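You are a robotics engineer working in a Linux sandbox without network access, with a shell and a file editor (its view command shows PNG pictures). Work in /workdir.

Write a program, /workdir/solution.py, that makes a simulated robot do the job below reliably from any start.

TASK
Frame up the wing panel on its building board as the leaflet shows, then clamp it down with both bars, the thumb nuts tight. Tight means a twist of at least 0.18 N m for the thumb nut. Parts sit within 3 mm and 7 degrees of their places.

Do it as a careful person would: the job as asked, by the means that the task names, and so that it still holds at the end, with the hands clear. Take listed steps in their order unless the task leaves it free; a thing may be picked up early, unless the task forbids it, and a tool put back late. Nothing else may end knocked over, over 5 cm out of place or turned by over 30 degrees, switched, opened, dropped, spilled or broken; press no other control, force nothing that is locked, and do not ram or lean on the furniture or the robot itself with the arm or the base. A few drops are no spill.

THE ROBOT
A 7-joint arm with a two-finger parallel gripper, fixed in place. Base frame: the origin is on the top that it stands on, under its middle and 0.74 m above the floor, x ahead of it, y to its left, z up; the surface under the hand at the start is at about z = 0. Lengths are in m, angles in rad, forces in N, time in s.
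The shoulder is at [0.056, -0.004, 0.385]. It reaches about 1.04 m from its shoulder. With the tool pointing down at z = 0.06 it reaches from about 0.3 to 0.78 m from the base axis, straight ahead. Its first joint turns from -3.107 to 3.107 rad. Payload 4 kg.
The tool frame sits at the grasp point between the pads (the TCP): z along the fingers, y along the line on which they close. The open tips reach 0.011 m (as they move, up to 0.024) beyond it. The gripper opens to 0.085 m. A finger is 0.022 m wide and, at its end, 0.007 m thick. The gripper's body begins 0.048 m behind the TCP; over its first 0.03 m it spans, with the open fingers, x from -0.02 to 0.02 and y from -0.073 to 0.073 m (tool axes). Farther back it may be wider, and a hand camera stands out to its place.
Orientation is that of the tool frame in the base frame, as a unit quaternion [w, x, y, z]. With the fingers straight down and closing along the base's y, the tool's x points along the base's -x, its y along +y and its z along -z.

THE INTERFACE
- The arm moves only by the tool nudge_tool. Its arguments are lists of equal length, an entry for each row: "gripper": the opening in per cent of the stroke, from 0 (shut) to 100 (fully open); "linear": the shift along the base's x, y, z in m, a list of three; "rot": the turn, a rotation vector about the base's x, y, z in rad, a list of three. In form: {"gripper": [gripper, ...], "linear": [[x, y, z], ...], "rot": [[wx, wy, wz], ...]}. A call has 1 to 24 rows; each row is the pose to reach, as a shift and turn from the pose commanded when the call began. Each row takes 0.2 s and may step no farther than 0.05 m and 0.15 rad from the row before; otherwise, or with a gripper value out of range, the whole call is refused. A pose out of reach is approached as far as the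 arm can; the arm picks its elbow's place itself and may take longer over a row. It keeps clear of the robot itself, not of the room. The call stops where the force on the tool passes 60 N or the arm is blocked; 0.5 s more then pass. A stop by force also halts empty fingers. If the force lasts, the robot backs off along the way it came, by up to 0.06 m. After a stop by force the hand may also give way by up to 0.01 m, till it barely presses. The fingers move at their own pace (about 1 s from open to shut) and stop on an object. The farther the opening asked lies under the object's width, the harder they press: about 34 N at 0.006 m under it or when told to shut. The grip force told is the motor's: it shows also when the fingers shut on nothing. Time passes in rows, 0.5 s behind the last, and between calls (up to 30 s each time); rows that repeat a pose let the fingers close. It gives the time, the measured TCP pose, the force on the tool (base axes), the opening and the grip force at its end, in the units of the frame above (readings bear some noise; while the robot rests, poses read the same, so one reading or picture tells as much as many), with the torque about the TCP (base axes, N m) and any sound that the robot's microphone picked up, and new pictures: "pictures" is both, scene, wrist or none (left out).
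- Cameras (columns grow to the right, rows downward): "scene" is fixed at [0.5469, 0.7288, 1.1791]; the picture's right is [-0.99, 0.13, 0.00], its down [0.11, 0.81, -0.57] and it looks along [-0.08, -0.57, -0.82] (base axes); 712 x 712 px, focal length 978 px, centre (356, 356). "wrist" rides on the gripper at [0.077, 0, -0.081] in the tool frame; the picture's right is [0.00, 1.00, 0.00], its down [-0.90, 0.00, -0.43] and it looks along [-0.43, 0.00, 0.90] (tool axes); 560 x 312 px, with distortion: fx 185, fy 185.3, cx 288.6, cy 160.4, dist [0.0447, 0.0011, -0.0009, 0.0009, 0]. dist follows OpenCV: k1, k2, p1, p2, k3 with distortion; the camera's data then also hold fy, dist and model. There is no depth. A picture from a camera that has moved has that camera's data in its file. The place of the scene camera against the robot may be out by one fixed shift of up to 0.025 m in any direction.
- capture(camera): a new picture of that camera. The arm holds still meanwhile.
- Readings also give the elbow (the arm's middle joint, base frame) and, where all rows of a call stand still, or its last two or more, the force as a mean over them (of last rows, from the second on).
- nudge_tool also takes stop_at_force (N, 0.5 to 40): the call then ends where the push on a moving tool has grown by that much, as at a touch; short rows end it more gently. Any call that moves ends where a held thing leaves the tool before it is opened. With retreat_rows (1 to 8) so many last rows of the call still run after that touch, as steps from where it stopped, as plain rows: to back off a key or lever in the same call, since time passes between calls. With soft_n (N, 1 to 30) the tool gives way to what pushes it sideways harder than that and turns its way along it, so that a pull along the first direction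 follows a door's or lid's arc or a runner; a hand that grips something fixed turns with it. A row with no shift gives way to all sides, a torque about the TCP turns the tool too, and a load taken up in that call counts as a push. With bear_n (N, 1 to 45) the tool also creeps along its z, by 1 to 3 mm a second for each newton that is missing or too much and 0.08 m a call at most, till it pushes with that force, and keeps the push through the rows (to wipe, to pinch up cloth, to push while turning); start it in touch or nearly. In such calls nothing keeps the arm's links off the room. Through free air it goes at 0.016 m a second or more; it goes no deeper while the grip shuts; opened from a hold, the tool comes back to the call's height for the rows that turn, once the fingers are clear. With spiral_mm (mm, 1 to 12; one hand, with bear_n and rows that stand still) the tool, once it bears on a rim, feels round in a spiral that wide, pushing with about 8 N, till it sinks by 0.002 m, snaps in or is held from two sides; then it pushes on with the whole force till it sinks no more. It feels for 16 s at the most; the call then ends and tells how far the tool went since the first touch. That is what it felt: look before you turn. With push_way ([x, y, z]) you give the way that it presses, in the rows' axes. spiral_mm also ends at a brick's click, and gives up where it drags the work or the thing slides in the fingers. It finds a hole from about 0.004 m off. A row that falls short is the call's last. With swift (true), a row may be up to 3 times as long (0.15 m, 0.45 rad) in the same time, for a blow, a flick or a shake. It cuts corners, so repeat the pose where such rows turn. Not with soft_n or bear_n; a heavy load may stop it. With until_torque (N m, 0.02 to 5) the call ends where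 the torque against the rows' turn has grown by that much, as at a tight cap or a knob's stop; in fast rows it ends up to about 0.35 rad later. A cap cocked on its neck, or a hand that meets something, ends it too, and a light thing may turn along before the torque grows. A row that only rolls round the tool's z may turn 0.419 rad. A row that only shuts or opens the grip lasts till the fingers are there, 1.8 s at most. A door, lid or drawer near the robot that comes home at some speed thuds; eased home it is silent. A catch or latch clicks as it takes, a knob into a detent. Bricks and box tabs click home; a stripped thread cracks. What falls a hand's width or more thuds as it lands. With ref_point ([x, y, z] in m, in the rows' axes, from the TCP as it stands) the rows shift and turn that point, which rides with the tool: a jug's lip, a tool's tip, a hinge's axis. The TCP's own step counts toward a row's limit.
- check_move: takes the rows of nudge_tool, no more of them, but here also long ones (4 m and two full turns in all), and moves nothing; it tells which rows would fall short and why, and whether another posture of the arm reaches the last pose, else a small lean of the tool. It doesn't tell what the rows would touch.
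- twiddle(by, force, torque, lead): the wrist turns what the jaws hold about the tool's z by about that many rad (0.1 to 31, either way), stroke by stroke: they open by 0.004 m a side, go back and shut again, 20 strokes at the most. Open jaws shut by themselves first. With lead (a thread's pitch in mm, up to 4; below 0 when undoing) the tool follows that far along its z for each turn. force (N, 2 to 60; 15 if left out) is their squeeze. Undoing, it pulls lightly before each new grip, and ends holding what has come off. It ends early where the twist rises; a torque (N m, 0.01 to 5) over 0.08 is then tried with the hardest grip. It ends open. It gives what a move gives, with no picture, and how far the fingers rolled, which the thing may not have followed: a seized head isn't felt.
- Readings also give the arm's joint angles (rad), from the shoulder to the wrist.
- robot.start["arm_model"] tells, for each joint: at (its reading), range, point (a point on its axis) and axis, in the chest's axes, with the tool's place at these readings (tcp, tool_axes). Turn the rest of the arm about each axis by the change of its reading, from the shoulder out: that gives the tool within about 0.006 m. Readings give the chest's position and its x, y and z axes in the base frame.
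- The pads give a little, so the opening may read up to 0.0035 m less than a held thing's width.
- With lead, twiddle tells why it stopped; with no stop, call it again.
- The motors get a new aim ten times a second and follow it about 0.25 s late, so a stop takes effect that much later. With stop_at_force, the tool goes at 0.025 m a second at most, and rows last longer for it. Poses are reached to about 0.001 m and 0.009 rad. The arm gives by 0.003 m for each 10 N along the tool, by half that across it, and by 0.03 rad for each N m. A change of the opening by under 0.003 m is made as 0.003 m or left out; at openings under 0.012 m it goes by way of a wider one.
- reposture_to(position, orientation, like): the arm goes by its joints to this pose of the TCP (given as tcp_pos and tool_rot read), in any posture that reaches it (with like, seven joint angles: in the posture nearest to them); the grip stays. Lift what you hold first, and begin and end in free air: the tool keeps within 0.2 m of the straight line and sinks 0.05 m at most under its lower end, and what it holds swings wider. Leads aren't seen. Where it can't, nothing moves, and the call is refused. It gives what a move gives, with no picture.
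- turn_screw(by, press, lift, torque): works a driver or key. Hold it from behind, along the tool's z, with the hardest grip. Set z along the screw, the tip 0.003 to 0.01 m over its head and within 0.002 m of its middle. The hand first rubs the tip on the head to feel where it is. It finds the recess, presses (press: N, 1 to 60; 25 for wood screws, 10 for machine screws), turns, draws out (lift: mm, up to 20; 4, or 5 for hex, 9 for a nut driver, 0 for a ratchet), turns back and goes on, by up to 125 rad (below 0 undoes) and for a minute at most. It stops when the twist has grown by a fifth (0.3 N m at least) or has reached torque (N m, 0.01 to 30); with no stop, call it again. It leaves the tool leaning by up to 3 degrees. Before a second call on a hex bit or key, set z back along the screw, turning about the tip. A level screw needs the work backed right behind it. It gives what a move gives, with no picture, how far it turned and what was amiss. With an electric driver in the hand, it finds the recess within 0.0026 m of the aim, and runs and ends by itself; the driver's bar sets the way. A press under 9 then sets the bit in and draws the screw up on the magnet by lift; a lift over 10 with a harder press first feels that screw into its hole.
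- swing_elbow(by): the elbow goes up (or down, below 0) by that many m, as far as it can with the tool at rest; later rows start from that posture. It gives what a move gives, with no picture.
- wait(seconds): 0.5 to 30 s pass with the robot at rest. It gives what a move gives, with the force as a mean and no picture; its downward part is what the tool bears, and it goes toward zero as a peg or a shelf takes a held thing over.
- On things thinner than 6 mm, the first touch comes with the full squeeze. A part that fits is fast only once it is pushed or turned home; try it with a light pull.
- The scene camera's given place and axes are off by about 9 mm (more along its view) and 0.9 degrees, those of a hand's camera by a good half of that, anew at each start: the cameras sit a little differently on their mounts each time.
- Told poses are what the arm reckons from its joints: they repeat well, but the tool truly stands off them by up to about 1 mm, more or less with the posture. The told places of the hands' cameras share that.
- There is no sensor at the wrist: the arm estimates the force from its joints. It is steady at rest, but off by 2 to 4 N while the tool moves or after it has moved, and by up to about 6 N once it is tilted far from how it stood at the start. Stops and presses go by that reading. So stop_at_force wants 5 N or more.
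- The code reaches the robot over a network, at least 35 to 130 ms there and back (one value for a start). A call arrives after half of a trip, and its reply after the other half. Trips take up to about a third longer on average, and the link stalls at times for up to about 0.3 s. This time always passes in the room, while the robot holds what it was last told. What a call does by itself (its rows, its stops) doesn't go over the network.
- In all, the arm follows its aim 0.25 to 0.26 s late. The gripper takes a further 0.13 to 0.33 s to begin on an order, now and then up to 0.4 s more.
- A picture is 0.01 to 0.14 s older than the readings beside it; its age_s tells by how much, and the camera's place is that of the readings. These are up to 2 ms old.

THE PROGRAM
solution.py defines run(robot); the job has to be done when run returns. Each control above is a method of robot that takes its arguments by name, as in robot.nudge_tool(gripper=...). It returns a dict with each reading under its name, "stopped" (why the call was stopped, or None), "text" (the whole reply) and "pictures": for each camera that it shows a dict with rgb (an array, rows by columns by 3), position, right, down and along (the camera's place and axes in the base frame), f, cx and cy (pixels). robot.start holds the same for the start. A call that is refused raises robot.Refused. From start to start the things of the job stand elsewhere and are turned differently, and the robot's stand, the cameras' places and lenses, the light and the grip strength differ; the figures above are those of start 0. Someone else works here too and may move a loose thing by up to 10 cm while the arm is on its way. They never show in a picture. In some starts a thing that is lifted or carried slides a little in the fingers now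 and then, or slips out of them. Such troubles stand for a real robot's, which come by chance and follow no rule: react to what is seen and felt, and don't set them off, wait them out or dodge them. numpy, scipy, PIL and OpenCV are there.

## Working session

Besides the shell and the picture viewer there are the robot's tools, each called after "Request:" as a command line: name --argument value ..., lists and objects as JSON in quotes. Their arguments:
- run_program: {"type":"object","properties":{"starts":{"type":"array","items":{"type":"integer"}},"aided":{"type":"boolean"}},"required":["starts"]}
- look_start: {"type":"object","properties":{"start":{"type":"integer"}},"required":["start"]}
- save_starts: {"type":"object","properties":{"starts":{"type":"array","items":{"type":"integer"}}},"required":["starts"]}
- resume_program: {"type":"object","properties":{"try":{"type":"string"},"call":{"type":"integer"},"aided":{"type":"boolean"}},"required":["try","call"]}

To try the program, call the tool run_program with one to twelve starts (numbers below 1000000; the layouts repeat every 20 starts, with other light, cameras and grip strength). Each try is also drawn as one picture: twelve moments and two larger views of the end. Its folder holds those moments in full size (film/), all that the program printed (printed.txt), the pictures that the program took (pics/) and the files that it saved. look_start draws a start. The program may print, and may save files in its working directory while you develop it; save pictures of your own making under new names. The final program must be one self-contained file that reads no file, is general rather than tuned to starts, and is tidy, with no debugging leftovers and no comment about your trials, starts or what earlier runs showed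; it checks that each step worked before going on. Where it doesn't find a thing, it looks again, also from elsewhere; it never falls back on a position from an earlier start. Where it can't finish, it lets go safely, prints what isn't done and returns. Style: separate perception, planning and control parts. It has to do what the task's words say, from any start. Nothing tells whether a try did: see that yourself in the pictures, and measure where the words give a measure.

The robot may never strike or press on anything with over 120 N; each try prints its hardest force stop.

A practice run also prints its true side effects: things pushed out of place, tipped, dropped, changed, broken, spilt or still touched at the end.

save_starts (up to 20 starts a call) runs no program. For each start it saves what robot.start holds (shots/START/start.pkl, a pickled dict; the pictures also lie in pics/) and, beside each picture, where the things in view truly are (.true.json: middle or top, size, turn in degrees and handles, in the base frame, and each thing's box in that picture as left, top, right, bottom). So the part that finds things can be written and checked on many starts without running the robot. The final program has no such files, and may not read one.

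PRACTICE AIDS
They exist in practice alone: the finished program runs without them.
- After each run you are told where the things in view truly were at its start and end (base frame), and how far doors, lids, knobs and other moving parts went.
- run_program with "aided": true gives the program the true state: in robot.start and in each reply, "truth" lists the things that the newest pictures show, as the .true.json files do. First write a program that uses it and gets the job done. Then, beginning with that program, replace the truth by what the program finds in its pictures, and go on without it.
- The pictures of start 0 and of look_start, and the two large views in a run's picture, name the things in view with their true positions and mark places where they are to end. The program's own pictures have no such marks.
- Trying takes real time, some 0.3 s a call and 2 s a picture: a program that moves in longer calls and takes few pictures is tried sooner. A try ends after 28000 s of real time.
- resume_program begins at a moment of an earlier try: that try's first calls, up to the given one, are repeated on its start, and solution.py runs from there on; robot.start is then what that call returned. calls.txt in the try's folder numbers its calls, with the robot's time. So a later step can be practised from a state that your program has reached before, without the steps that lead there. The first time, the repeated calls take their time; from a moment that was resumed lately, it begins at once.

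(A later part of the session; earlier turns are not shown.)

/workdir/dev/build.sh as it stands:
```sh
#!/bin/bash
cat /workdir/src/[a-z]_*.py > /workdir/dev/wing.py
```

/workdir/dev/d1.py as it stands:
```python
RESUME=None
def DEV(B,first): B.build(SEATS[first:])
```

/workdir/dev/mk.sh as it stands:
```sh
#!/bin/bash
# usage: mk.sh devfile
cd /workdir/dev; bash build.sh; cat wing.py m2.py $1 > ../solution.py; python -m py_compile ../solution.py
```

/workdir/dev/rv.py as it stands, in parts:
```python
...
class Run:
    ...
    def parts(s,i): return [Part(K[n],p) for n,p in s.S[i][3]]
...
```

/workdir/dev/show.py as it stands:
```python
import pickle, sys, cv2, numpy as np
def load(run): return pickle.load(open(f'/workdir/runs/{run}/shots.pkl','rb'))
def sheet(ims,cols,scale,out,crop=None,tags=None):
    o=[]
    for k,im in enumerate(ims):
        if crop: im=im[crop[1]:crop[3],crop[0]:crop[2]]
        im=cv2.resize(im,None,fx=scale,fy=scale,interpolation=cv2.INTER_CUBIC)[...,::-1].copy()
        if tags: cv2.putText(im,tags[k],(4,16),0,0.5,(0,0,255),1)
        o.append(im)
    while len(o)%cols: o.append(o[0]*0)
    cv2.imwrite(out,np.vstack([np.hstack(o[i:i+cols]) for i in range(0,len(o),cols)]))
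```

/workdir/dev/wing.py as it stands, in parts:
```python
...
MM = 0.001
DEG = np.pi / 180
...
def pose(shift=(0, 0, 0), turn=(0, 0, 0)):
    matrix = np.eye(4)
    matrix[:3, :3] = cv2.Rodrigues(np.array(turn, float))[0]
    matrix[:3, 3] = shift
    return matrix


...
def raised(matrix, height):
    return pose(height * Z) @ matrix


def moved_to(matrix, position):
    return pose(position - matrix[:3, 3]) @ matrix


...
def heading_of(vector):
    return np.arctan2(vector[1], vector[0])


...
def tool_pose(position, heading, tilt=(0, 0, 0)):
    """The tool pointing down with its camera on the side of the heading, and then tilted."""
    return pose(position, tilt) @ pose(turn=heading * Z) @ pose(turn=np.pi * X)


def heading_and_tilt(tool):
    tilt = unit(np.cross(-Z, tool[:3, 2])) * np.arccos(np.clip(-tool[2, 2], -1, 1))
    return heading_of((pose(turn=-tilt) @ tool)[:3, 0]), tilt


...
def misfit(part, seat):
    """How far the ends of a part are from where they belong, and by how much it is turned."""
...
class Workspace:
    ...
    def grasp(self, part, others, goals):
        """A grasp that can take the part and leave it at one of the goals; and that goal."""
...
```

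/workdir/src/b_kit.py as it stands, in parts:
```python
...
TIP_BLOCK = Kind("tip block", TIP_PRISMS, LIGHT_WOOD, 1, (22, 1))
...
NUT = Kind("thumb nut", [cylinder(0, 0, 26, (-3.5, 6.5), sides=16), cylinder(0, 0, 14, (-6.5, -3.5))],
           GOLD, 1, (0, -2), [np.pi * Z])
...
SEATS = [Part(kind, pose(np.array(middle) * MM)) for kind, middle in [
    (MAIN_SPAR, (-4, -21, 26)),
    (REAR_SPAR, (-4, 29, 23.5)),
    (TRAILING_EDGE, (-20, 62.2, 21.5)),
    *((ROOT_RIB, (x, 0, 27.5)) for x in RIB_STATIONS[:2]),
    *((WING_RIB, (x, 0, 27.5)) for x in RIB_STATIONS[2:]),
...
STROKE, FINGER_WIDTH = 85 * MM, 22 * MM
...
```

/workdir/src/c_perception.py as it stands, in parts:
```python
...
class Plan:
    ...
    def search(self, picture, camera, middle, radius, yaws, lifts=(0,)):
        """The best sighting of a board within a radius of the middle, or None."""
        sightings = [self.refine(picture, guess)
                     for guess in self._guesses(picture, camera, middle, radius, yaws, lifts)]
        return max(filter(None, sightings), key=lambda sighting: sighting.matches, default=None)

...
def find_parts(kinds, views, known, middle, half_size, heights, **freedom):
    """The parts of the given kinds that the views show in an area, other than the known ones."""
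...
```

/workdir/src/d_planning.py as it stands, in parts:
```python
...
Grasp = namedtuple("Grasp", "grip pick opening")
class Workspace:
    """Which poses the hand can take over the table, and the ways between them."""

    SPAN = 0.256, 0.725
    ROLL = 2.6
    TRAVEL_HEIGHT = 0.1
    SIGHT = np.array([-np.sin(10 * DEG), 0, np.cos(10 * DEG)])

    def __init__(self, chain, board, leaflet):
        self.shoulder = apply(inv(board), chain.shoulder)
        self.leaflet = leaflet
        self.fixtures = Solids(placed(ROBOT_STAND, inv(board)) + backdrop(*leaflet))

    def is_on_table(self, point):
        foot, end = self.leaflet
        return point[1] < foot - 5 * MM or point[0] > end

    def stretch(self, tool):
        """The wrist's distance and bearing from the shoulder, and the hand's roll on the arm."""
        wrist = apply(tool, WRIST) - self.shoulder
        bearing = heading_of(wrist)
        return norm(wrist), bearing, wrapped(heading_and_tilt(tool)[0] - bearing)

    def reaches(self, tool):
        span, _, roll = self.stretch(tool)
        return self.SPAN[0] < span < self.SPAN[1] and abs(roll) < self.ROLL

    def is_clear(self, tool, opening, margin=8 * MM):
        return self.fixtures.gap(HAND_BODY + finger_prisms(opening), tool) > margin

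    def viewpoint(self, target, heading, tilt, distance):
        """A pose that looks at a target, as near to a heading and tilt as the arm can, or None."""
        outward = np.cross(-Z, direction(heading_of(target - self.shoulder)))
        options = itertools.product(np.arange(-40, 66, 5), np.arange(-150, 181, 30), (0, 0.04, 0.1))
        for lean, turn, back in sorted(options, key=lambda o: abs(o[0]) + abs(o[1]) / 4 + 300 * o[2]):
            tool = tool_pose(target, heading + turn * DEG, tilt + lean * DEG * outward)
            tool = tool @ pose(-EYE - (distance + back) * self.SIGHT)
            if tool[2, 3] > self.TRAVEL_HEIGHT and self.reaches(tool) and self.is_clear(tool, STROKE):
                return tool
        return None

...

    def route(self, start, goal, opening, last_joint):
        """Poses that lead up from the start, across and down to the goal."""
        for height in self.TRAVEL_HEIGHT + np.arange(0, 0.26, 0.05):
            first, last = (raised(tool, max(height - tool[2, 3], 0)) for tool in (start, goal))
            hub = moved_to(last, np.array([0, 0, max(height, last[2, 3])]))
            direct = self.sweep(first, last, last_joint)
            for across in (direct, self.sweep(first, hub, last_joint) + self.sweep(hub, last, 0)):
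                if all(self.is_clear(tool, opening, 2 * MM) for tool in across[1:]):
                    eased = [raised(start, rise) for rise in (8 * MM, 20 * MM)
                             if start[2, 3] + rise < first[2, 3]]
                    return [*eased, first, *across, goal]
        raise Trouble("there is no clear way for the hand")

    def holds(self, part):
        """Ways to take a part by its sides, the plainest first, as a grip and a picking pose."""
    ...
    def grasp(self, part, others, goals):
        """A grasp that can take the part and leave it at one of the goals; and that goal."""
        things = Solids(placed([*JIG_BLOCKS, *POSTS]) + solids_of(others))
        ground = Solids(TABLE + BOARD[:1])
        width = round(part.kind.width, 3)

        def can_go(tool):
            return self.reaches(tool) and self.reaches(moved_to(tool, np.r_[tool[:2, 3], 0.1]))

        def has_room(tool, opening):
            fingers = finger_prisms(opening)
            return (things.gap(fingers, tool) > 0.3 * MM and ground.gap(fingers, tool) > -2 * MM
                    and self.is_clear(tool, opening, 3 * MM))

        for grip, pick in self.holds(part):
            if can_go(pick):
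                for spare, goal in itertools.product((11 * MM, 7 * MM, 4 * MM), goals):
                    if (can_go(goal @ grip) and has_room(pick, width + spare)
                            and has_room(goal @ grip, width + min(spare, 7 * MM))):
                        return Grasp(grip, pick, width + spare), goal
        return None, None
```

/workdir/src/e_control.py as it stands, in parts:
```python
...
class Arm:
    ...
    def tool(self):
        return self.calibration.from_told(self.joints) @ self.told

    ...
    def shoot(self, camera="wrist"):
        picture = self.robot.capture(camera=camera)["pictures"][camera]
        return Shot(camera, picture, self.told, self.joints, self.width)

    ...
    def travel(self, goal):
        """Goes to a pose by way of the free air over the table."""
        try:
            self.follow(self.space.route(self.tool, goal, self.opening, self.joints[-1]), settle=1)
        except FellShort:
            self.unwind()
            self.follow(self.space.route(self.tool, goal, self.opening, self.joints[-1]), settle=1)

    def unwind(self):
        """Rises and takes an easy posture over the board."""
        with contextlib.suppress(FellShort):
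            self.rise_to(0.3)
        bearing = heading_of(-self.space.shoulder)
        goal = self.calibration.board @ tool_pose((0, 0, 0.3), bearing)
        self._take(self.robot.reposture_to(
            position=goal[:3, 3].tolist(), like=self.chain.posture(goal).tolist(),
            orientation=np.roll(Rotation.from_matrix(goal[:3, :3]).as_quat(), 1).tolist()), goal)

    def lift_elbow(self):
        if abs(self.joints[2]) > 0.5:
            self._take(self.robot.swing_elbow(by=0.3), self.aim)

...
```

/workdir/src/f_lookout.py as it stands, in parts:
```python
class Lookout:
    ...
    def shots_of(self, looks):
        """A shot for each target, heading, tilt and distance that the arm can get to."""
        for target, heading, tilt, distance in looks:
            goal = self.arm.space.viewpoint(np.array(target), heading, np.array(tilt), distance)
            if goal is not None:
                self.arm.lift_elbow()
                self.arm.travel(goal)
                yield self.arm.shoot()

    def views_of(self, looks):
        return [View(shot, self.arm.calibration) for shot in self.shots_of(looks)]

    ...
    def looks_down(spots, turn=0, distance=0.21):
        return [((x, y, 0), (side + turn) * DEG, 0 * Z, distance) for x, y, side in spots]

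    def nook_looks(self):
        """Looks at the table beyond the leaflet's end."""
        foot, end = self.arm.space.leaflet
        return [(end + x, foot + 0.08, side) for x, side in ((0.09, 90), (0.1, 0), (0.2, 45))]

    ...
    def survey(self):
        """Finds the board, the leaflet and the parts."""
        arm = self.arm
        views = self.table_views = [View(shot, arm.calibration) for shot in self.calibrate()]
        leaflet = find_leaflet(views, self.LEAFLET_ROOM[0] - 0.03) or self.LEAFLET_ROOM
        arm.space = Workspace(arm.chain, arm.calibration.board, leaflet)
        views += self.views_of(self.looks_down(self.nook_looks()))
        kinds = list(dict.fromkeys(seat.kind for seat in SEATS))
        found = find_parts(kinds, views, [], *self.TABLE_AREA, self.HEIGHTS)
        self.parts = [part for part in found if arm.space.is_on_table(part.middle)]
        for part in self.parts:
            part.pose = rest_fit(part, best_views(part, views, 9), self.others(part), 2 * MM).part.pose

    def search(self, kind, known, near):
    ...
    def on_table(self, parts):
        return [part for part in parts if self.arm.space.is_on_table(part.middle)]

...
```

View /workdir/runs/018_start3/film.png

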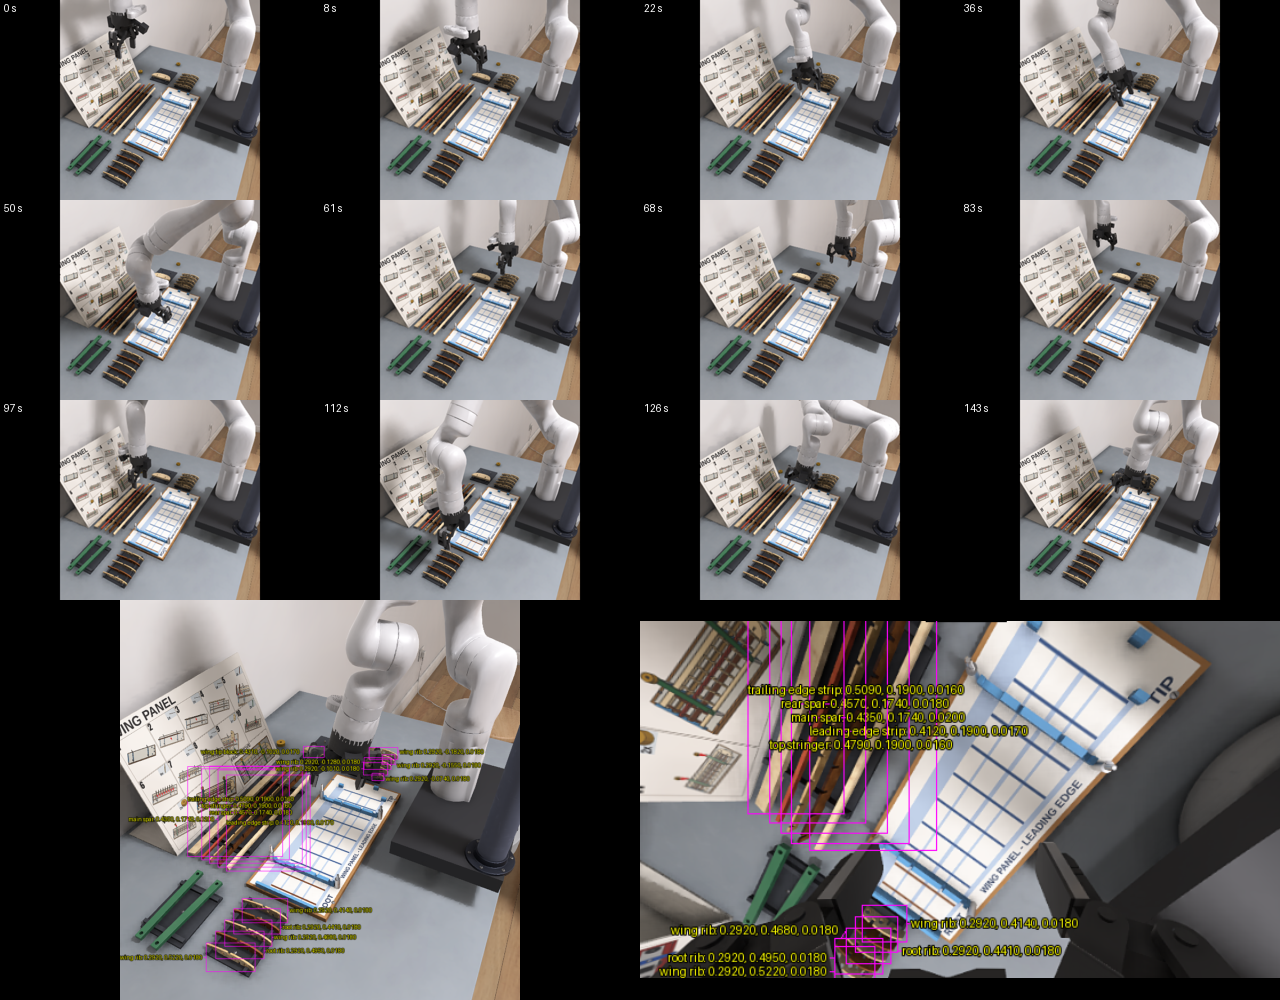

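```bash
cd /workdir; python - <<'E'
p='src/d_planning.py'; s=open(p).read()
s=s.replace('''            hub = moved_to(last, np.array([0, 0, max(height, last[2, 3])]))
''','''            hub = self.hub(max(height, last[2, 3]), self.stretch(last)[2])
''')
s=s.replace('''    def route(self,''','''    def hub(self, height, roll=0.0):
        """An easy pose over the board."""
        return tool_pose(self.HUB + height * Z, heading_of(self.HUB - self.shoulder) + roll)

    def route(self,''')
s=s.replace("    TRAVEL_HEIGHT = 0.1\n","    TRAVEL_HEIGHT = 0.1\n    HUB = 0.08 * Y\n")
s=s.replace("""            if tool[2, 3] > self.TRAVEL_HEIGHT and self.reaches(tool) and self.is_clear(tool, STROKE):
""","""            if (tool[2, 3] > self.TRAVEL_HEIGHT and self.reaches(tool)
                    and self.is_clear(tool, STROKE, 18 * MM)):
""").replace("def is_clear(self, tool, opening, margin=8 * MM)","def is_clear(self, tool, opening, margin)")
open(p,'w').write(s)
p='src/e_control.py'; s=open(p).read()
s=s.replace('''        bearing = heading_of(-self.space.shoulder)
        goal = self.calibration.board @ tool_pose((0, 0, 0.3), bearing)
''','''        goal = self.calibration.board @ self.space.hub(0.3)
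''')
open(p,'w').write(s)
p='src/f_lookout.py'; s=open(p).read()
s=s.replace('''        views += self.views_of(self.looks_down(self.nook_looks()))
        kinds = list(dict.fromkeys(seat.kind for seat in SEATS))
        found = find_parts(kinds, views, [], *self.TABLE_AREA, self.HEIGHTS)
        self.parts = [part for part in found if arm.space.is_on_table(part.middle)]
''','''        kinds = list(dict.fromkeys(seat.kind for seat in SEATS))
        self.parts = self.on_table(find_parts(kinds, views, [], *self.TABLE_AREA, self.HEIGHTS))
        if len(self.parts) < len(SEATS):
            views += self.views_of(self.looks_down(self.nook_looks()))
            self.parts = self.on_table(find_parts(kinds, views, [], *self.TABLE_AREA, self.HEIGHTS))
''')
s=s.replace('''                self.arm.lift_elbow()
                self.arm.travel(goal)
                yield self.arm.shoot()
''','''                self.arm.lift_elbow()
                with contextlib.suppress(FellShort):
                    self.arm.travel(goal)
                yield self.arm.shoot()
''')
open(p,'w').write(s)
E
cut -c1-170 runs/018_start10/log.txt | head -24;  cut -c1-150 runs/018_start17/log.txt | grep -v "settled\|^  File\|^    [a-z~^]" | head -30
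```

```text
found 20 leaflet [278.0 190.0] board [-0.0 -0.0 0.8 -0.0 0.0 -0.0]
0 main spar call 73 t 125.3
   grasp [-4.0 173.0 19.6] [0.0 -0.0 18.1 -180.0 -0.0 0.0 10.0]
   fit pick #32 0.92 88 [-0.9 0.4 -0.0 0.0 0.0 -0.1] true-est [0.6 -0.3 0.5] yaw 0.0 tilt 0.0
   settled [-0.3 0.0 -0.1 -0.1 -0.2 0.1]
   touch [0.1 -0.3 -0.2] [1.1 -0.6 2.2]  call 78
   ! nudge_tool stopped in row 7: the held thing left the tool; the commanded pose is now the measured one 
   fit locate #37 0.29 55 [-1.9 6.6 -1.3 -0.2 0.0 -0.3] true-est [4.4 63.0 -60.6] yaw 0.1 tilt 34.0
   SEARCH [array([-9.6, 176.1, 18.6, -25.6, -0.0, 0.0])]
   fit locate #45 0.66 101 [0.3 -0.1 0.8 1.0 0.0 -0.0] true-est [7.2 0.3 0.6] yaw 0.0 tilt 34.0
   misfit 197.6 24.7 [-5.3 197.3 -6.6 -24.7 -0.0 -0.0] | seat true-est [1.9 197.6 -6.0] yaw 0.0 tilt 34.0
   grasp [-9.3 176.3 19.4] None
Traceback (most recent call last):
  File "solution.py", line 1548, in run
    DEV(B,first)
    ~~~^^^^^^^^^
  File "solution.py", line 1555, in DEV
    def DEV(B,first): B.build(SEATS[first:])
                      ~~~~~~~^^^^^^^^^^^^^^^
  File "solution.py", line 1330, in build
    self.install(seat)
    ~~~~~~~~~~~~^^^^^^
  File "solution.py", line 1525, in install
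    i=SEATS.index(seat); STATE['tag']=i; dump(B,'state%d.pkl'%i); say(i,seat.kind.name,'call',STATE.get('n'),'t',s.arm.reading['time_s']); f(s,seat)
found 20 leaflet [286.0 190.0] board [0.1 -0.7 0.7 -0.0 0.0 -0.0]
0 main spar call 67 t 114.7
   grasp [-3.9 173.1 19.9] [-0.0 0.0 18.1 -0.0 -0.0 0.0 10.0]
   fit pick #32 0.95 62 [0.0 0.1 -0.0 0.0 0.0 -0.0] true-est [-0.3 -0.1 0.1] yaw 0.1 tilt 0.0
   touch [-0.1 0.0 -0.0] [1.3 -0.9 1.2]  call 74
   touch [0.2 -0.1 1.5] [-0.8 -0.6 6.5]  call 81
   fit locate #37 0.94 202 [0.2 -0.2 -0.2 -0.0 0.0 -0.0] true-est [-0.4 -0.9 0.2] yaw 0.0 tilt 0.0
   misfit 0.4 0.0 [0.2 -0.2 -0.2 -0.0 0.0 -0.0] | seat true-est [-0.2 -1.1 -0.0] yaw 0.0 tilt 0.0
1 rear spar call 92 t 156.5
   grasp [-4.0 194.6 17.4] [-0.0 0.0 19.6 0.1 -0.0 0.0 10.0]
   fit pick #38 1.00 66 [0.0 0.7 0.0 -0.0 0.0 -0.1] true-est [-0.2 -1.0 0.6] yaw 0.0 tilt 0.0
   touch [0.5 0.6 0.0] [1.2 0.3 0.7]  call 98
   touch [0.7 0.5 2.1] [-1.9 -1.1 8.6]  call 104
   fit locate #43 0.92 185 [0.8 0.4 0.1 -0.0 -0.0 0.0] true-est [-1.0 -0.5 0.4] yaw -0.0 tilt 0.0
   misfit 0.9 0.0 [0.8 0.4 0.1 -0.0 -0.0 0.0] | seat true-est [-0.2 -0.1 0.5] yaw 0.0 tilt 0.0
2 trailing edge call 115 t 186.9
   grasp [-20.3 247.2 15.2] [-0.0 0.0 17.4 0.0 0.0 -0.0 29.0]
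   fit pick #44 1.00 67 [-0.6 0.0 0.0 0.0 0.0 -0.1] true-est [1.1 -0.5 0.8] yaw 0.0 tilt 0.0
   touch [-0.4 -0.0 -1.5] [-0.4 -1.3 2.4]  call 122
   touch [0.2 0.3 2.9] [-3.1 0.4 5.8]  call 128
   fit locate #49 0.97 173 [0.1 -0.2 0.2 -0.0 0.0 0.0] true-est [0.1 -0.6 0.3] yaw -0.0 tilt 0.0
   misfit 0.4 0.0 [0.1 -0.2 0.2 -0.0 0.0 0.0] | seat true-est [0.2 -0.8 0.5] yaw 0.0 tilt 0.0
3 root rib call 139 t 218.7
   grasp [-271.1 30.4 17.6] None
Traceback (most recent call last):
```

```bash
cd /workdir; dev/mk.sh d1.py && cd dev && cat > t32.py <<'E'
from rv import *
import time
for n in (1,2,4,9,14,17,18):
    R=Run('018_start%d'%n); P=R.parts(len(R.S)-1); seated=[p for p in P if any(misfit(p,s)[0]<0.002 for s in SEATS if s.kind is p.kind)]
    out=[]; t=time.time()
    for i,seat in enumerate(SEATS[3:],3):
        p=min((q for q in P if q.kind is seat.kind and q not in seated),key=lambda q:norm(q.middle-seat.middle))
        goals=[seat.pose@t_ for t_ in p.kind.symmetries]
        if p.kind is TIP_BLOCK: goals=[raised(seat.pose,0.0065)]
        if p.kind is NUT: goals=[raised(seat.pose,0.0065)@pose(turn=a*Z) for a in np.arange(0,360,30)*DEG]
        g,goal=R.space.grasp(p,[q for q in P if q is not p],goals)
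        out.append('%d:NONE'%i if g is None else '%d:%.0f'%(i,np.degrees(norm(heading_and_tilt(g.pick)[1]))))
        p.pose=seat.pose; seated.append(p)
    print(n,' '.join(out),'%.1fs'%(time.time()-t))
E
python t32.py
```

```text
1 3:0 4:0 5:0 6:0 7:3 8:0 9:0 10:0 11:2 12:5 13:0 14:0 15:3 16:0 17:0 18:0 19:0 0.2s
2 3:0 4:0 5:0 6:0 7:0 8:0 9:0 10:3 11:3 12:2 13:0 14:0 15:0 16:5 17:10 18:0 19:5 0.2s
4 3:0 4:0 5:0 6:0 7:3 8:0 9:0 10:0 11:3 12:5 13:0 14:0 15:3 16:0 17:0 18:0 19:0 1.3s
9 3:0 4:0 5:0 6:0 7:3 8:3 9:3 10:3 11:0 12:5 13:0 14:0 15:3 16:0 17:0 18:0 19:0 1.3s
14 3:0 4:0 5:0 6:0 7:0 8:0 9:0 10:3 11:0 12:3 13:0 14:0 15:0 16:5 17:7 18:0 19:0 0.1s
17 3:0 4:0 5:0 6:0 7:0 8:0 9:5 10:25 11:18 12:0 13:0 14:0 15:17 16:0 17:0 18:32 19:25 0.4s
18 3:0 4:0 5:0 6:0 7:3 8:0 9:0 10:0 11:3 12:5 13:0 14:0 15:3 16:0 17:0 18:20 19:0 13.0s
```

```bash
cd /workdir; python - <<'E'
p='src/d_planning.py'; s=open(p).read()
a=s.index("        for grip, pick in self.holds(part):")
s=s[:a]+'''        for grip, pick in self.holds(part):
            spares = (spare for spare in self.SPARES if has_room(pick, width + spare))
            spare = can_go(pick) and has_room(pick, width + self.SPARES[-1]) and next(spares)
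            for goal in goals if spare else ():
                if can_go(goal @ grip) and has_room(goal @ grip, width + self.SPARES[-1]):
                    return Grasp(grip, pick, width + spare), goal
        return None, None

'''
s=s.replace("    HUB = 0.08 * Y\n","    HUB = 0.08 * Y\n    SPARES = np.array([11, 7, 4]) * MM\n")
open(p,'w').write(s)
E
dev/mk.sh d1.py && cd dev && python t32.py
```

```text
1 3:0 4:0 5:0 6:0 7:3 8:0 9:0 10:0 11:2 12:5 13:0 14:0 15:3 16:0 17:0 18:0 19:0 0.2s
2 3:0 4:0 5:0 6:0 7:0 8:0 9:0 10:3 11:3 12:2 13:0 14:0 15:0 16:5 17:10 18:0 19:5 0.1s
4 3:0 4:0 5:0 6:0 7:3 8:0 9:0 10:0 11:3 12:5 13:0 14:0 15:3 16:0 17:0 18:0 19:0 0.2s
9 3:0 4:0 5:0 6:0 7:3 8:3 9:3 10:3 11:0 12:5 13:0 14:0 15:3 16:0 17:0 18:0 19:0 0.2s
14 3:0 4:0 5:0 6:0 7:0 8:0 9:0 10:3 11:0 12:3 13:0 14:0 15:0 16:5 17:7 18:0 19:0 0.1s
17 3:0 4:0 5:0 6:0 7:0 8:0 9:5 10:25 11:18 12:0 13:0 14:0 15:17 16:0 17:0 18:32 19:25 0.4s
18 3:0 4:0 5:0 6:0 7:3 8:0 9:0 10:0 11:3 12:5 13:0 14:0 15:3 16:0 17:0 18:20 19:0 0.6s
```

Request:
run_program --starts '[0,1,2,3,9,14,17,18]' --aided true

```text
start 0: the program ran to its end; ended at 437 s after 313 calls; force stops 0; side effects: none; picture: runs/019_start0/film.png
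truly, at the start (base frame, m): leading edge strip middle [0.496, -0.086, 0.017], turned -135.0 degrees; main spar middle [0.501, -0.114, 0.02], turned -135.0 degrees; rear spar middle [0.517, -0.129, 0.018], turned -135.0 degrees; top stringer middle [0.544, -0.134, 0.016], turned -135.0 degrees; trailing edge strip middle [0.565, -0.155, 0.016], turned -135.0 degrees; root rib middle [0.627, 0.214, 0.018], turned -135.0 degrees; root rib middle [0.589, 0.176, 0.018], turned -135.0 degrees; wing rib middle [0.646, 0.233, 0.018], turned -135.0 degrees; wing rib middle [0.608, 0.195, 0.018], turned -135.0 degrees; wing rib middle [0.57, 0.157, 0.018], turned -135.0 degrees; wing rib middle [0.225, -0.188, 0.018], turned -135.0 degrees; wing rib middle [0.206, -0.207, 0.018], turned -135.0 degrees; wing rib middle [0.187, -0.226, 0.018], turned -135.0 degrees; wing rib middle [0.168, -0.246, 0.018], turned -135.0 degrees; wing rib middle [0.149, -0.265, 0.018], turned -135.0 degrees; wing tip block middle [0.311, -0.3, 0.017], turned -135.0 degrees
truly, at the end (base frame, m): leading edge strip middle [0.496, -0.086, 0.017], turned -135.0 degrees; main spar middle [0.364, 0.024, 0.026], turned -135.0 degrees; rear spar middle [0.4, -0.012, 0.024], turned -135.0 degrees; top stringer middle [0.543, -0.133, 0.016], turned -135.0 degrees; trailing edge strip middle [0.434, -0.025, 0.022], turned -135.0 degrees; root rib middle [0.481, 0.111, 0.028], turned -135.0 degrees; root rib middle [0.508, 0.138, 0.028], turned -135.0 degrees; wing rib middle [0.646, 0.233, 0.018], turned -135.0 degrees; wing rib middle [0.428, 0.058, 0.028], turned -135.0 degrees; wing rib middle [0.455, 0.084, 0.028], turned -135.0 degrees; wing rib middle [0.401, 0.031, 0.028], turned -135.0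 degrees; wing rib middle [0.374, 0.004, 0.028], turned -135.0 degrees; wing rib middle [0.347, -0.023, 0.028], turned -135.0 degrees; wing rib middle [0.321, -0.05, 0.028], turned -135.0 degrees; wing rib middle [0.217, -0.191, 0.016], turned -128.0 degrees; wing tip block middle [0.311, -0.3, 0.017], turned -135.0 degrees
FAILED at 11 Trouble('the wing rib cannot be taken from where it lies')

start 1: the program ran to its end; ended at 1210 s after 618 calls; force stops 0; side effects: none; picture: runs/019_start1/film.png
truly, at the start (base frame, m): leading edge strip middle [0.496, -0.086, 0.017], turned -135.0 degrees; main spar middle [0.501, -0.114, 0.02], turned -135.0 degrees; rear spar middle [0.517, -0.129, 0.018], turned -135.0 degrees; top stringer middle [0.544, -0.134, 0.016], turned -135.0 degrees; trailing edge strip middle [0.565, -0.155, 0.016], turned -135.0 degrees; root rib middle [0.627, 0.214, 0.018], turned -135.0 degrees; root rib middle [0.589, 0.176, 0.018], turned -135.0 degrees; wing rib middle [0.646, 0.233, 0.018], turned -135.0 degrees; wing rib middle [0.608, 0.195, 0.018], turned -135.0 degrees; wing rib middle [0.57, 0.157, 0.018], turned -135.0 degrees; wing rib middle [0.225, -0.188, 0.018], turned -135.0 degrees; wing rib middle [0.206, -0.207, 0.018], turned -135.0 degrees; wing rib middle [0.187, -0.226, 0.018], turned -135.0 degrees; wing rib middle [0.168, -0.246, 0.018], turned -135.0 degrees; wing rib middle [0.149, -0.265, 0.018], turned -135.0 degrees; wing tip block middle [0.311, -0.3, 0.017], turned -135.0 degrees
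truly, at the end (base frame, m): leading edge strip middle [0.352, 0.058, 0.023], turned -135.0 degrees; main spar middle [0.364, 0.023, 0.026], turned -135.0 degrees; rear spar middle [0.4, -0.012, 0.024], turned -135.0 degrees; top stringer middle [0.39, 0.019, 0.033], turned -135.0 degrees; trailing edge strip middle [0.434, -0.024, 0.022], turned -135.0 degrees; root rib middle [0.482, 0.111, 0.028], turned -134.0 degrees; root rib middle [0.509, 0.137, 0.028], turned -134.0 degrees; wing rib middle [0.267, -0.104, 0.028], turned -134.0 degrees; wing rib middle [0.428, 0.057, 0.028], turned -134.0 degrees; wing rib middle [0.455, 0.084, 0.028], turned -134.0 degrees; wing rib middle [0.401, 0.03, 0.028], turned -134.0 degrees; wing rib middle [0.374, 0.003, 0.028], turned -134.0 degrees; wing rib middle [0.347, -0.024, 0.028], turned -134.0 degrees; wing rib middle [0.32, -0.05, 0.028], turned -134.0 degrees; wing rib middle [0.294, -0.077, 0.028], turned -134.0 degrees; wing tip block middle [0.251, -0.123, 0.027], turned -133.0 degrees

start 2: the program ran to its end; ended at 1138 s after 557 calls; force stops 0; side effects: none; picture: runs/019_start2/film.png
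truly, at the start (base frame, m): leading edge strip middle [0.567, -0.016, 0.017], turned -135.0 degrees; main spar middle [0.572, -0.043, 0.02], turned -135.0 degrees; rear spar middle [0.583, -0.064, 0.018], turned -135.0 degrees; top stringer middle [0.614, -0.063, 0.016], turned -135.0 degrees; trailing edge strip middle [0.636, -0.084, 0.016], turned -135.0 degrees; root rib middle [0.698, 0.285, 0.018], turned -135.0 degrees; root rib middle [0.66, 0.247, 0.018], turned -135.0 degrees; wing rib middle [0.717, 0.304, 0.018], turned -135.0 degrees; wing rib middle [0.679, 0.266, 0.018], turned -135.0 degrees; wing rib middle [0.641, 0.228, 0.018], turned -135.0 degrees; wing rib middle [0.296, -0.118, 0.018], turned -135.0 degrees; wing rib middle [0.277, -0.137, 0.018], turned -135.0 degrees; wing rib middle [0.258, -0.156, 0.018], turned -135.0 degrees; wing rib middle [0.238, -0.175, 0.018], turned -135.0 degrees; wing rib middle [0.219, -0.194, 0.018], turned -135.0 degrees; wing tip block middle [0.388, -0.224, 0.017], turned -139.0 degrees
truly, at the end (base frame, m): leading edge strip middle [0.423, 0.129, 0.023], turned -135.0 degrees; main spar middle [0.435, 0.094, 0.026], turned -135.0 degrees; rear spar middle [0.471, 0.059, 0.024], turned -135.0 degrees; top stringer middle [0.462, 0.092, 0.033], turned -135.0 degrees; trailing edge strip middle [0.505, 0.046, 0.022], turned -135.0 degrees; root rib middle [0.553, 0.182, 0.028], turned -135.0 degrees; root rib middle [0.58, 0.209, 0.028], turned -135.0 degrees; wing rib middle [0.338, -0.033, 0.028], turned -135.0 degrees; wing rib middle [0.499, 0.128, 0.028], turned -135.0 degrees; wing rib middle [0.526, 0.155, 0.028], turned -135.0 degrees; wing rib middle [0.472, 0.101, 0.028], turned -135.0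 degrees; wing rib middle [0.445, 0.074, 0.028], turned -135.0 degrees; wing rib middle [0.419, 0.047, 0.028], turned -135.0 degrees; wing rib middle [0.392, 0.021, 0.028], turned -135.0 degrees; wing rib middle [0.365, -0.006, 0.028], turned -135.0 degrees; wing tip block middle [0.323, -0.053, 0.027], turned -135.0 degrees

start 3: the program ran to its end; ended at 665 s after 510 calls; force stops 1, the hardest at 60 N; side effects: none; picture: runs/019_start3/film.png
truly, at the start (base frame, m): leading edge strip middle [0.412, 0.19, 0.017], turned -90.0 degrees; main spar middle [0.435, 0.174, 0.02], turned -90.0 degrees; rear spar middle [0.457, 0.174, 0.018], turned -90.0 degrees; top stringer middle [0.479, 0.19, 0.016], turned -90.0 degrees; trailing edge strip middle [0.509, 0.19, 0.016], turned -90.0 degrees; root rib middle [0.292, 0.495, 0.018], turned -90.0 degrees; root rib middle [0.292, 0.441, 0.018], turned -90.0 degrees; wing rib middle [0.292, 0.522, 0.018], turned -90.0 degrees; wing rib middle [0.292, 0.468, 0.018], turned -90.0 degrees; wing rib middle [0.292, 0.414, 0.018], turned -90.0 degrees; wing rib middle [0.292, -0.074, 0.018], turned -90.0 degrees; wing rib middle [0.292, -0.101, 0.018], turned -90.0 degrees; wing rib middle [0.292, -0.128, 0.018], turned -90.0 degrees; wing rib middle [0.292, -0.155, 0.018], turned -90.0 degrees; wing rib middle [0.292, -0.182, 0.018], turned -90.0 degrees; wing tip block middle [0.431, -0.102, 0.017], turned -90.0 degrees
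truly, at the end (base frame, m): leading edge strip middle [0.208, 0.19, 0.023], turned -90.0 degrees; main spar middle [0.241, 0.174, 0.026], turned -90.0 degrees; rear spar middle [0.291, 0.174, 0.024], turned -90.0 degrees; top stringer middle [0.262, 0.19, 0.033], turned -90.0 degrees; trailing edge strip middle [0.325, 0.19, 0.022], turned -90.0 degrees; root rib middle [0.262, 0.319, 0.028], turned -89.0 degrees; root rib middle [0.262, 0.357, 0.028], turned -90.0 degrees; wing rib middle [0.262, 0.015, 0.028], turned -90.0 degrees; wing rib middle [0.262, 0.243, 0.028], turned -89.0 degrees; wing rib middle [0.262, 0.281, 0.028], turned -89.0 degrees; wing rib middle [0.262, 0.205, 0.028], turned -89.0 degrees; wing rib middle [0.262, 0.167, 0.028], turned -90.0 degrees; wing rib middle [0.262, 0.129, 0.028], turned -90.0 degrees; wing rib middle [0.262, 0.091, 0.028], turned -90.0 degrees; wing rib middle [0.262, 0.053, 0.028], turned -89.0 degrees; wing tip block middle [0.267, -0.044, 0.015], turned -92.0 degrees
FAILED at 15 Trouble('the tip block cannot be taken from where it lies')

start 9: the program ran to its end; ended at 1134 s after 539 calls; force stops 0; side effects: none; picture: runs/019_start9/film.png
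truly, at the start (base frame, m): leading edge strip middle [0.34, -0.362, 0.017], turned 180.0 degrees; main spar middle [0.324, -0.385, 0.02], turned 180.0 degrees; rear spar middle [0.324, -0.407, 0.018], turned 180.0 degrees; top stringer middle [0.34, -0.429, 0.016], turned 180.0 degrees; trailing edge strip middle [0.34, -0.459, 0.016], turned 180.0 degrees; root rib middle [0.645, -0.243, 0.018], turned 180.0 degrees; root rib middle [0.591, -0.242, 0.018], turned 180.0 degrees; wing rib middle [0.672, -0.243, 0.018], turned 180.0 degrees; wing rib middle [0.618, -0.243, 0.018], turned 180.0 degrees; wing rib middle [0.564, -0.242, 0.018], turned 180.0 degrees; wing rib middle [0.076, -0.242, 0.018], turned 180.0 degrees; wing rib middle [0.049, -0.242, 0.018], turned 180.0 degrees; wing rib middle [0.022, -0.242, 0.018], turned 180.0 degrees; wing rib middle [-0.005, -0.242, 0.018], turned 180.0 degrees; wing rib middle [-0.032, -0.242, 0.018], turned 180.0 degrees; wing tip block middle [0.056, -0.382, 0.017], turned 177.0 degrees
truly, at the end (base frame, m): leading edge strip middle [0.34, -0.158, 0.023], turned 180.0 degrees; main spar middle [0.324, -0.191, 0.026], turned 180.0 degrees; rear spar middle [0.324, -0.241, 0.024], turned 180.0 degrees; top stringer middle [0.34, -0.212, 0.033], turned 180.0 degrees; trailing edge strip middle [0.34, -0.275, 0.022], turned 180.0 degrees; root rib middle [0.469, -0.212, 0.028], turned 179.0 degrees; root rib middle [0.507, -0.212, 0.028], turned 180.0 degrees; wing rib middle [0.165, -0.212, 0.028], turned 179.0 degrees; wing rib middle [0.393, -0.212, 0.028], turned 179.0 degrees; wing rib middle [0.431, -0.212, 0.028], turned 180.0 degrees; wing rib middle [0.355, -0.212, 0.028], turned 179.0 degrees; wing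 rib middle [0.317, -0.212, 0.028], turned 179.0 degrees; wing rib middle [0.279, -0.212, 0.028], turned 179.0 degrees; wing rib middle [0.241, -0.212, 0.028], turned 179.0 degrees; wing rib middle [0.203, -0.212, 0.028], turned 179.0 degrees; wing tip block middle [0.14, -0.214, 0.027], turned 180.0 degrees

start 14: the program ran to its end; ended at 1369 s after 584 calls; force stops 0; side effects: none; picture: runs/019_start14/film.png
truly, at the start (base frame, m): leading edge strip middle [0.567, -0.015, 0.017], turned -135.0 degrees; main spar middle [0.572, -0.043, 0.02], turned -135.0 degrees; rear spar middle [0.588, -0.059, 0.018], turned -135.0 degrees; top stringer middle [0.614, -0.063, 0.016], turned -135.0 degrees; trailing edge strip middle [0.636, -0.084, 0.016], turned -135.0 degrees; root rib middle [0.698, 0.285, 0.018], turned -135.0 degrees; root rib middle [0.66, 0.247, 0.018], turned -135.0 degrees; wing rib middle [0.717, 0.304, 0.018], turned -135.0 degrees; wing rib middle [0.679, 0.266, 0.018], turned -135.0 degrees; wing rib middle [0.641, 0.228, 0.018], turned -135.0 degrees; wing rib middle [0.296, -0.117, 0.018], turned -135.0 degrees; wing rib middle [0.277, -0.137, 0.018], turned -135.0 degrees; wing rib middle [0.258, -0.156, 0.018], turned -135.0 degrees; wing rib middle [0.239, -0.175, 0.018], turned -135.0 degrees; wing rib middle [0.219, -0.194, 0.018], turned -135.0 degrees; wing tip block middle [0.382, -0.229, 0.017], turned -135.0 degrees
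truly, at the end (base frame, m): leading edge strip middle [0.422, 0.129, 0.023], turned -135.0 degrees; main spar middle [0.434, 0.094, 0.026], turned -135.0 degrees; rear spar middle [0.47, 0.059, 0.024], turned -135.0 degrees; top stringer middle [0.46, 0.09, 0.033], turned -135.0 degrees; trailing edge strip middle [0.505, 0.047, 0.022], turned -135.0 degrees; root rib middle [0.552, 0.182, 0.028], turned -135.0 degrees; root rib middle [0.579, 0.209, 0.028], turned -135.0 degrees; wing rib middle [0.337, -0.033, 0.028], turned -135.0 degrees; wing rib middle [0.498, 0.128, 0.028], turned -135.0 degrees; wing rib middle [0.525, 0.155, 0.028], turned -135.0 degrees; wing rib middle [0.471, 0.101, 0.028], turned -135.0 degrees; wing rib middle [0.445, 0.074, 0.028], turned -135.0 degrees; wing rib middle [0.418, 0.047, 0.028], turned -135.0 degrees; wing rib middle [0.391, 0.021, 0.028], turned -135.0 degrees; wing rib middle [0.364, -0.006, 0.028], turned -135.0 degrees; wing tip block middle [0.322, -0.053, 0.027], turned -136.0 degrees

start 17: the program ran to its end; ended at 1094 s after 509 calls; force stops 0; side effects: none; picture: runs/019_start17/film.png
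truly, at the start (base frame, m): leading edge strip middle [0.581, 0.002, 0.017], turned -45.0 degrees; main spar middle [0.609, 0.007, 0.02], turned -45.0 degrees; rear spar middle [0.624, 0.022, 0.018], turned -45.0 degrees; top stringer middle [0.629, 0.049, 0.016], turned -45.0 degrees; trailing edge strip middle [0.65, 0.07, 0.016], turned -45.0 degrees; root rib middle [0.281, 0.133, 0.018], turned -45.0 degrees; root rib middle [0.319, 0.094, 0.018], turned -45.0 degrees; wing rib middle [0.262, 0.152, 0.018], turned -45.0 degrees; wing rib middle [0.3, 0.113, 0.018], turned -45.0 degrees; wing rib middle [0.338, 0.075, 0.018], turned -45.0 degrees; wing rib middle [0.683, -0.27, 0.018], turned -45.0 degrees; wing rib middle [0.702, -0.289, 0.018], turned -45.0 degrees; wing rib middle [0.722, -0.308, 0.018], turned -45.0 degrees; wing rib middle [0.741, -0.327, 0.018], turned -45.0 degrees; wing rib middle [0.76, -0.346, 0.018], turned -45.0 degrees; wing tip block middle [0.795, -0.184, 0.017], turned -45.0 degrees
truly, at the end (base frame, m): leading edge strip middle [0.437, -0.143, 0.023], turned -45.0 degrees; main spar middle [0.471, -0.131, 0.026], turned -45.0 degrees; rear spar middle [0.507, -0.096, 0.024], turned -45.0 degrees; top stringer middle [0.475, -0.105, 0.033], turned -45.0 degrees; trailing edge strip middle [0.52, -0.061, 0.022], turned -45.0 degrees; root rib middle [0.384, -0.013, 0.028], turned -45.0 degrees; root rib middle [0.357, 0.014, 0.028], turned -45.0 degrees; wing rib middle [0.599, -0.228, 0.028], turned -45.0 degrees; wing rib middle [0.438, -0.067, 0.028], turned -45.0 degrees; wing rib middle [0.411, -0.04, 0.028], turned -45.0 degrees; wing rib middle [0.465, -0.094, 0.028], turned -45.0 degrees; wing rib middle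 [0.492, -0.121, 0.028], turned -45.0 degrees; wing rib middle [0.519, -0.148, 0.028], turned -45.0 degrees; wing rib middle [0.545, -0.175, 0.028], turned -45.0 degrees; wing rib middle [0.572, -0.202, 0.028], turned -45.0 degrees; wing tip block middle [0.618, -0.244, 0.027], turned -45.0 degrees

start 18: the program ran to its end; ended at 1143 s after 556 calls; force stops 0; side effects: none; picture: runs/019_start18/film.png
truly, at the start (base frame, m): leading edge strip middle [0.496, -0.086, 0.017], turned -135.0 degrees; main spar middle [0.501, -0.114, 0.02], turned -135.0 degrees; rear spar middle [0.517, -0.129, 0.018], turned -135.0 degrees; top stringer middle [0.544, -0.134, 0.016], turned -135.0 degrees; trailing edge strip middle [0.565, -0.155, 0.016], turned -135.0 degrees; root rib middle [0.627, 0.214, 0.018], turned -135.0 degrees; root rib middle [0.589, 0.176, 0.018], turned -135.0 degrees; wing rib middle [0.646, 0.233, 0.018], turned -135.0 degrees; wing rib middle [0.608, 0.195, 0.018], turned -135.0 degrees; wing rib middle [0.57, 0.157, 0.018], turned -135.0 degrees; wing rib middle [0.225, -0.188, 0.018], turned -135.0 degrees; wing rib middle [0.206, -0.207, 0.018], turned -135.0 degrees; wing rib middle [0.187, -0.226, 0.018], turned -135.0 degrees; wing rib middle [0.168, -0.246, 0.018], turned -135.0 degrees; wing rib middle [0.149, -0.265, 0.018], turned -135.0 degrees; wing tip block middle [0.311, -0.3, 0.017], turned -135.0 degrees
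truly, at the end (base frame, m): leading edge strip middle [0.352, 0.058, 0.023], turned -135.0 degrees; main spar middle [0.364, 0.023, 0.026], turned -135.0 degrees; rear spar middle [0.4, -0.012, 0.024], turned -135.0 degrees; top stringer middle [0.39, 0.02, 0.033], turned -135.0 degrees; trailing edge strip middle [0.435, -0.024, 0.022], turned -135.0 degrees; root rib middle [0.482, 0.111, 0.028], turned -134.0 degrees; root rib middle [0.509, 0.137, 0.028], turned -134.0 degrees; wing rib middle [0.266, -0.104, 0.028], turned -134.0 degrees; wing rib middle [0.428, 0.057, 0.028], turned -134.0 degrees; wing rib middle [0.455, 0.084, 0.028], turned -134.0 degrees; wing rib middle [0.401, 0.03, 0.028], turned -134.0 degrees; wing rib middle [0.374, 0.003, 0.028], turned -134.0 degrees; wing rib middle [0.347, -0.023, 0.028], turned -134.0 degrees; wing rib middle [0.32, -0.05, 0.028], turned -134.0 degrees; wing rib middle [0.293, -0.077, 0.028], turned -134.0 degrees; wing tip block middle [0.251, -0.124, 0.027], turned -134.0 degrees
```

```bash
cd /workdir/dev; cat > an.py <<'E'
import sys,re,glob
# summary of runs: only steps with anomalies
for d in sorted(glob.glob('/workdir/runs/%s_start*'%sys.argv[1]),key=lambda s:int(s.split('start')[1])):
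    if len(sys.argv)>2 and d.split('start')[1] not in sys.argv[2:]: continue
    L=open(d+'/log.txt').read().split('\n'); print('==',d.split('/')[-1],L[0][:60])
    steps=[]
    for l in L[1:]:
        if re.match(r'\d+ \w',l): steps.append([l])
        elif steps: steps[-1].append(l)
    out=[]
    for s in steps:
        g=sum('grasp' in l[:10] for l in s); t=sum('touch' in l[:10] for l in s)
        ev=[re.sub(r'.*(left the tool|SEARCH|reposture|passed|Trouble\W.*|Error.*).*',r'\1',l) for l in s if re.search(r'left the tool|SEARCH|reposture|passed|\.Trouble:|Error',l)]
        mf=[re.search(r'misfit (\S+) (\S+)',l).groups() for l in s if l.startswith('   misfit')]
        tw=[re.search(r'rolled: (\S+)',l).group(1)[:4]+('T' if 'torque asked' in l else '') for l in s if '! twiddle' in l]
        if g>1 or t>2 or ev or tw or (mf and float(mf[-1][0])>2): out.append('  %s: grasps %d touches %d %s misfit %s %s'%(' '.join(s[0].split()[:-2]),g,t,ev or '',' '.join(m[0] for m in mf),' '.join(tw)))
    print('\n'.join(out))
E
python an.py 019
```

```text
== 019_start0 found 20 leaflet [274.0 196.0] board [-0.7 0.1 0.5 0.0 0.0 0
  11 wing rib call 285: grasps 2 touches 1 ['left the tool', 'SEARCH', 'Trouble: the wing rib cannot be taken from where it lies'] misfit 137.4 
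== 019_start1 found 20 leaflet [282.0 218.0] board [-0.4 0.2 0.5 0.0 -0.0 
  15 tip block call 381: grasps 2 touches 4  misfit 5.9 2.2 
  17 bar call 441: grasps 4 touches 9  misfit 0.9 0.8 1.2 0.3 
  18 thumb nut call 521: grasps 3 touches 2 ['SEARCH'] misfit 0.4 14.9 14.9 8.16T 0.38T
  19 thumb nut call 582: grasps 1 touches 2  misfit 0.5 14.9 14.9 8.06T 0.03T
== 019_start2 found 20 leaflet [280.0 216.0] board [0.2 0.5 0.3 -0.0 0.0 -
  5 wing rib call 169: grasps 3 touches 5 ['left the tool', 'SEARCH'] misfit 136.9 6.3 1.5 
  14 top stringer call 382: grasps 1 touches 2  misfit 2.6 
  18 thumb nut call 469: grasps 1 touches 2  misfit 0.2 14.9 14.9 8.44T 0.01T
  19 thumb nut call 512: grasps 1 touches 2  misfit 0.2 14.9 14.9 8.34T 0.68T
== 019_start3 found 20 leaflet [278.0 216.0] board [0.1 -0.2 0.2 -0.0 -0.0
  4 root rib call 159: grasps 1 touches 2  misfit 2.1 
  13 leading edge call 342: grasps 2 touches 4  misfit 4.4 1.0 
  15 tip block call 413: grasps 6 touches 8 ['passed', 'left the tool', 'SEARCH', 'Trouble: the tip block cannot be taken from where it lies'] misfit 192.4 6.0 9.7 6.9 34.0 
== 019_start9 found 20 leaflet [290.0 220.0] board [-0.1 0.2 0.7 0.0 0.0 -
  17 bar call 425: grasps 1 touches 5  misfit 0.5 
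  18 thumb nut call 461: grasps 1 touches 2  misfit 0.7 14.9 14.9 8.62T 0.01T
  19 thumb nut call 505: grasps 1 touches 2  misfit 0.7 14.9 14.9 8.51T 0.85T
== 019_start14 found 20 leaflet [290.0 232.0] board [-0.1 0.3 0.6 0.0 0.0 0
  11 wing rib call 279: grasps 2 touches 3 ['left the tool', 'SEARCH'] misfit 237.0 1.1 
  15 tip block call 386: grasps 3 touches 6  misfit 8.5 9.1 1.9 
  18 thumb nut call 495: grasps 1 touches 2  misfit 0.6 14.9 14.9 8.77T 7.81 7.83 5.65T 3.71T
  19 thumb nut call 545: grasps 1 touches 2  misfit 0.4 14.9 14.9 8.34T 1.85T
== 019_start17 found 20 leaflet [286.0 194.0] board [0.2 -0.8 0.5 -0.0 0.0 
  18 thumb nut call 435: grasps 1 touches 2  misfit 0.4 14.9 14.9 8.95T 0.20T
  19 thumb nut call 472: grasps 1 touches 2  misfit 0.6 14.9 14.9 8.72T 0.0T
== 019_start18 found 20 leaflet [282.0 228.0] board [-0.4 0.2 0.6 0.0 -0.0 
  15 tip block call 368: grasps 2 touches 4  misfit 6.1 1.5 
  17 bar call 433: grasps 2 touches 4  misfit 0.6 0.9 
  18 thumb nut call 472: grasps 1 touches 4  misfit 0.4 14.9 14.9 8.16T 0.19T
  19 thumb nut call 519: grasps 1 touches 2  misfit 0.4 14.9 14.9 8.67T 0.03T
```

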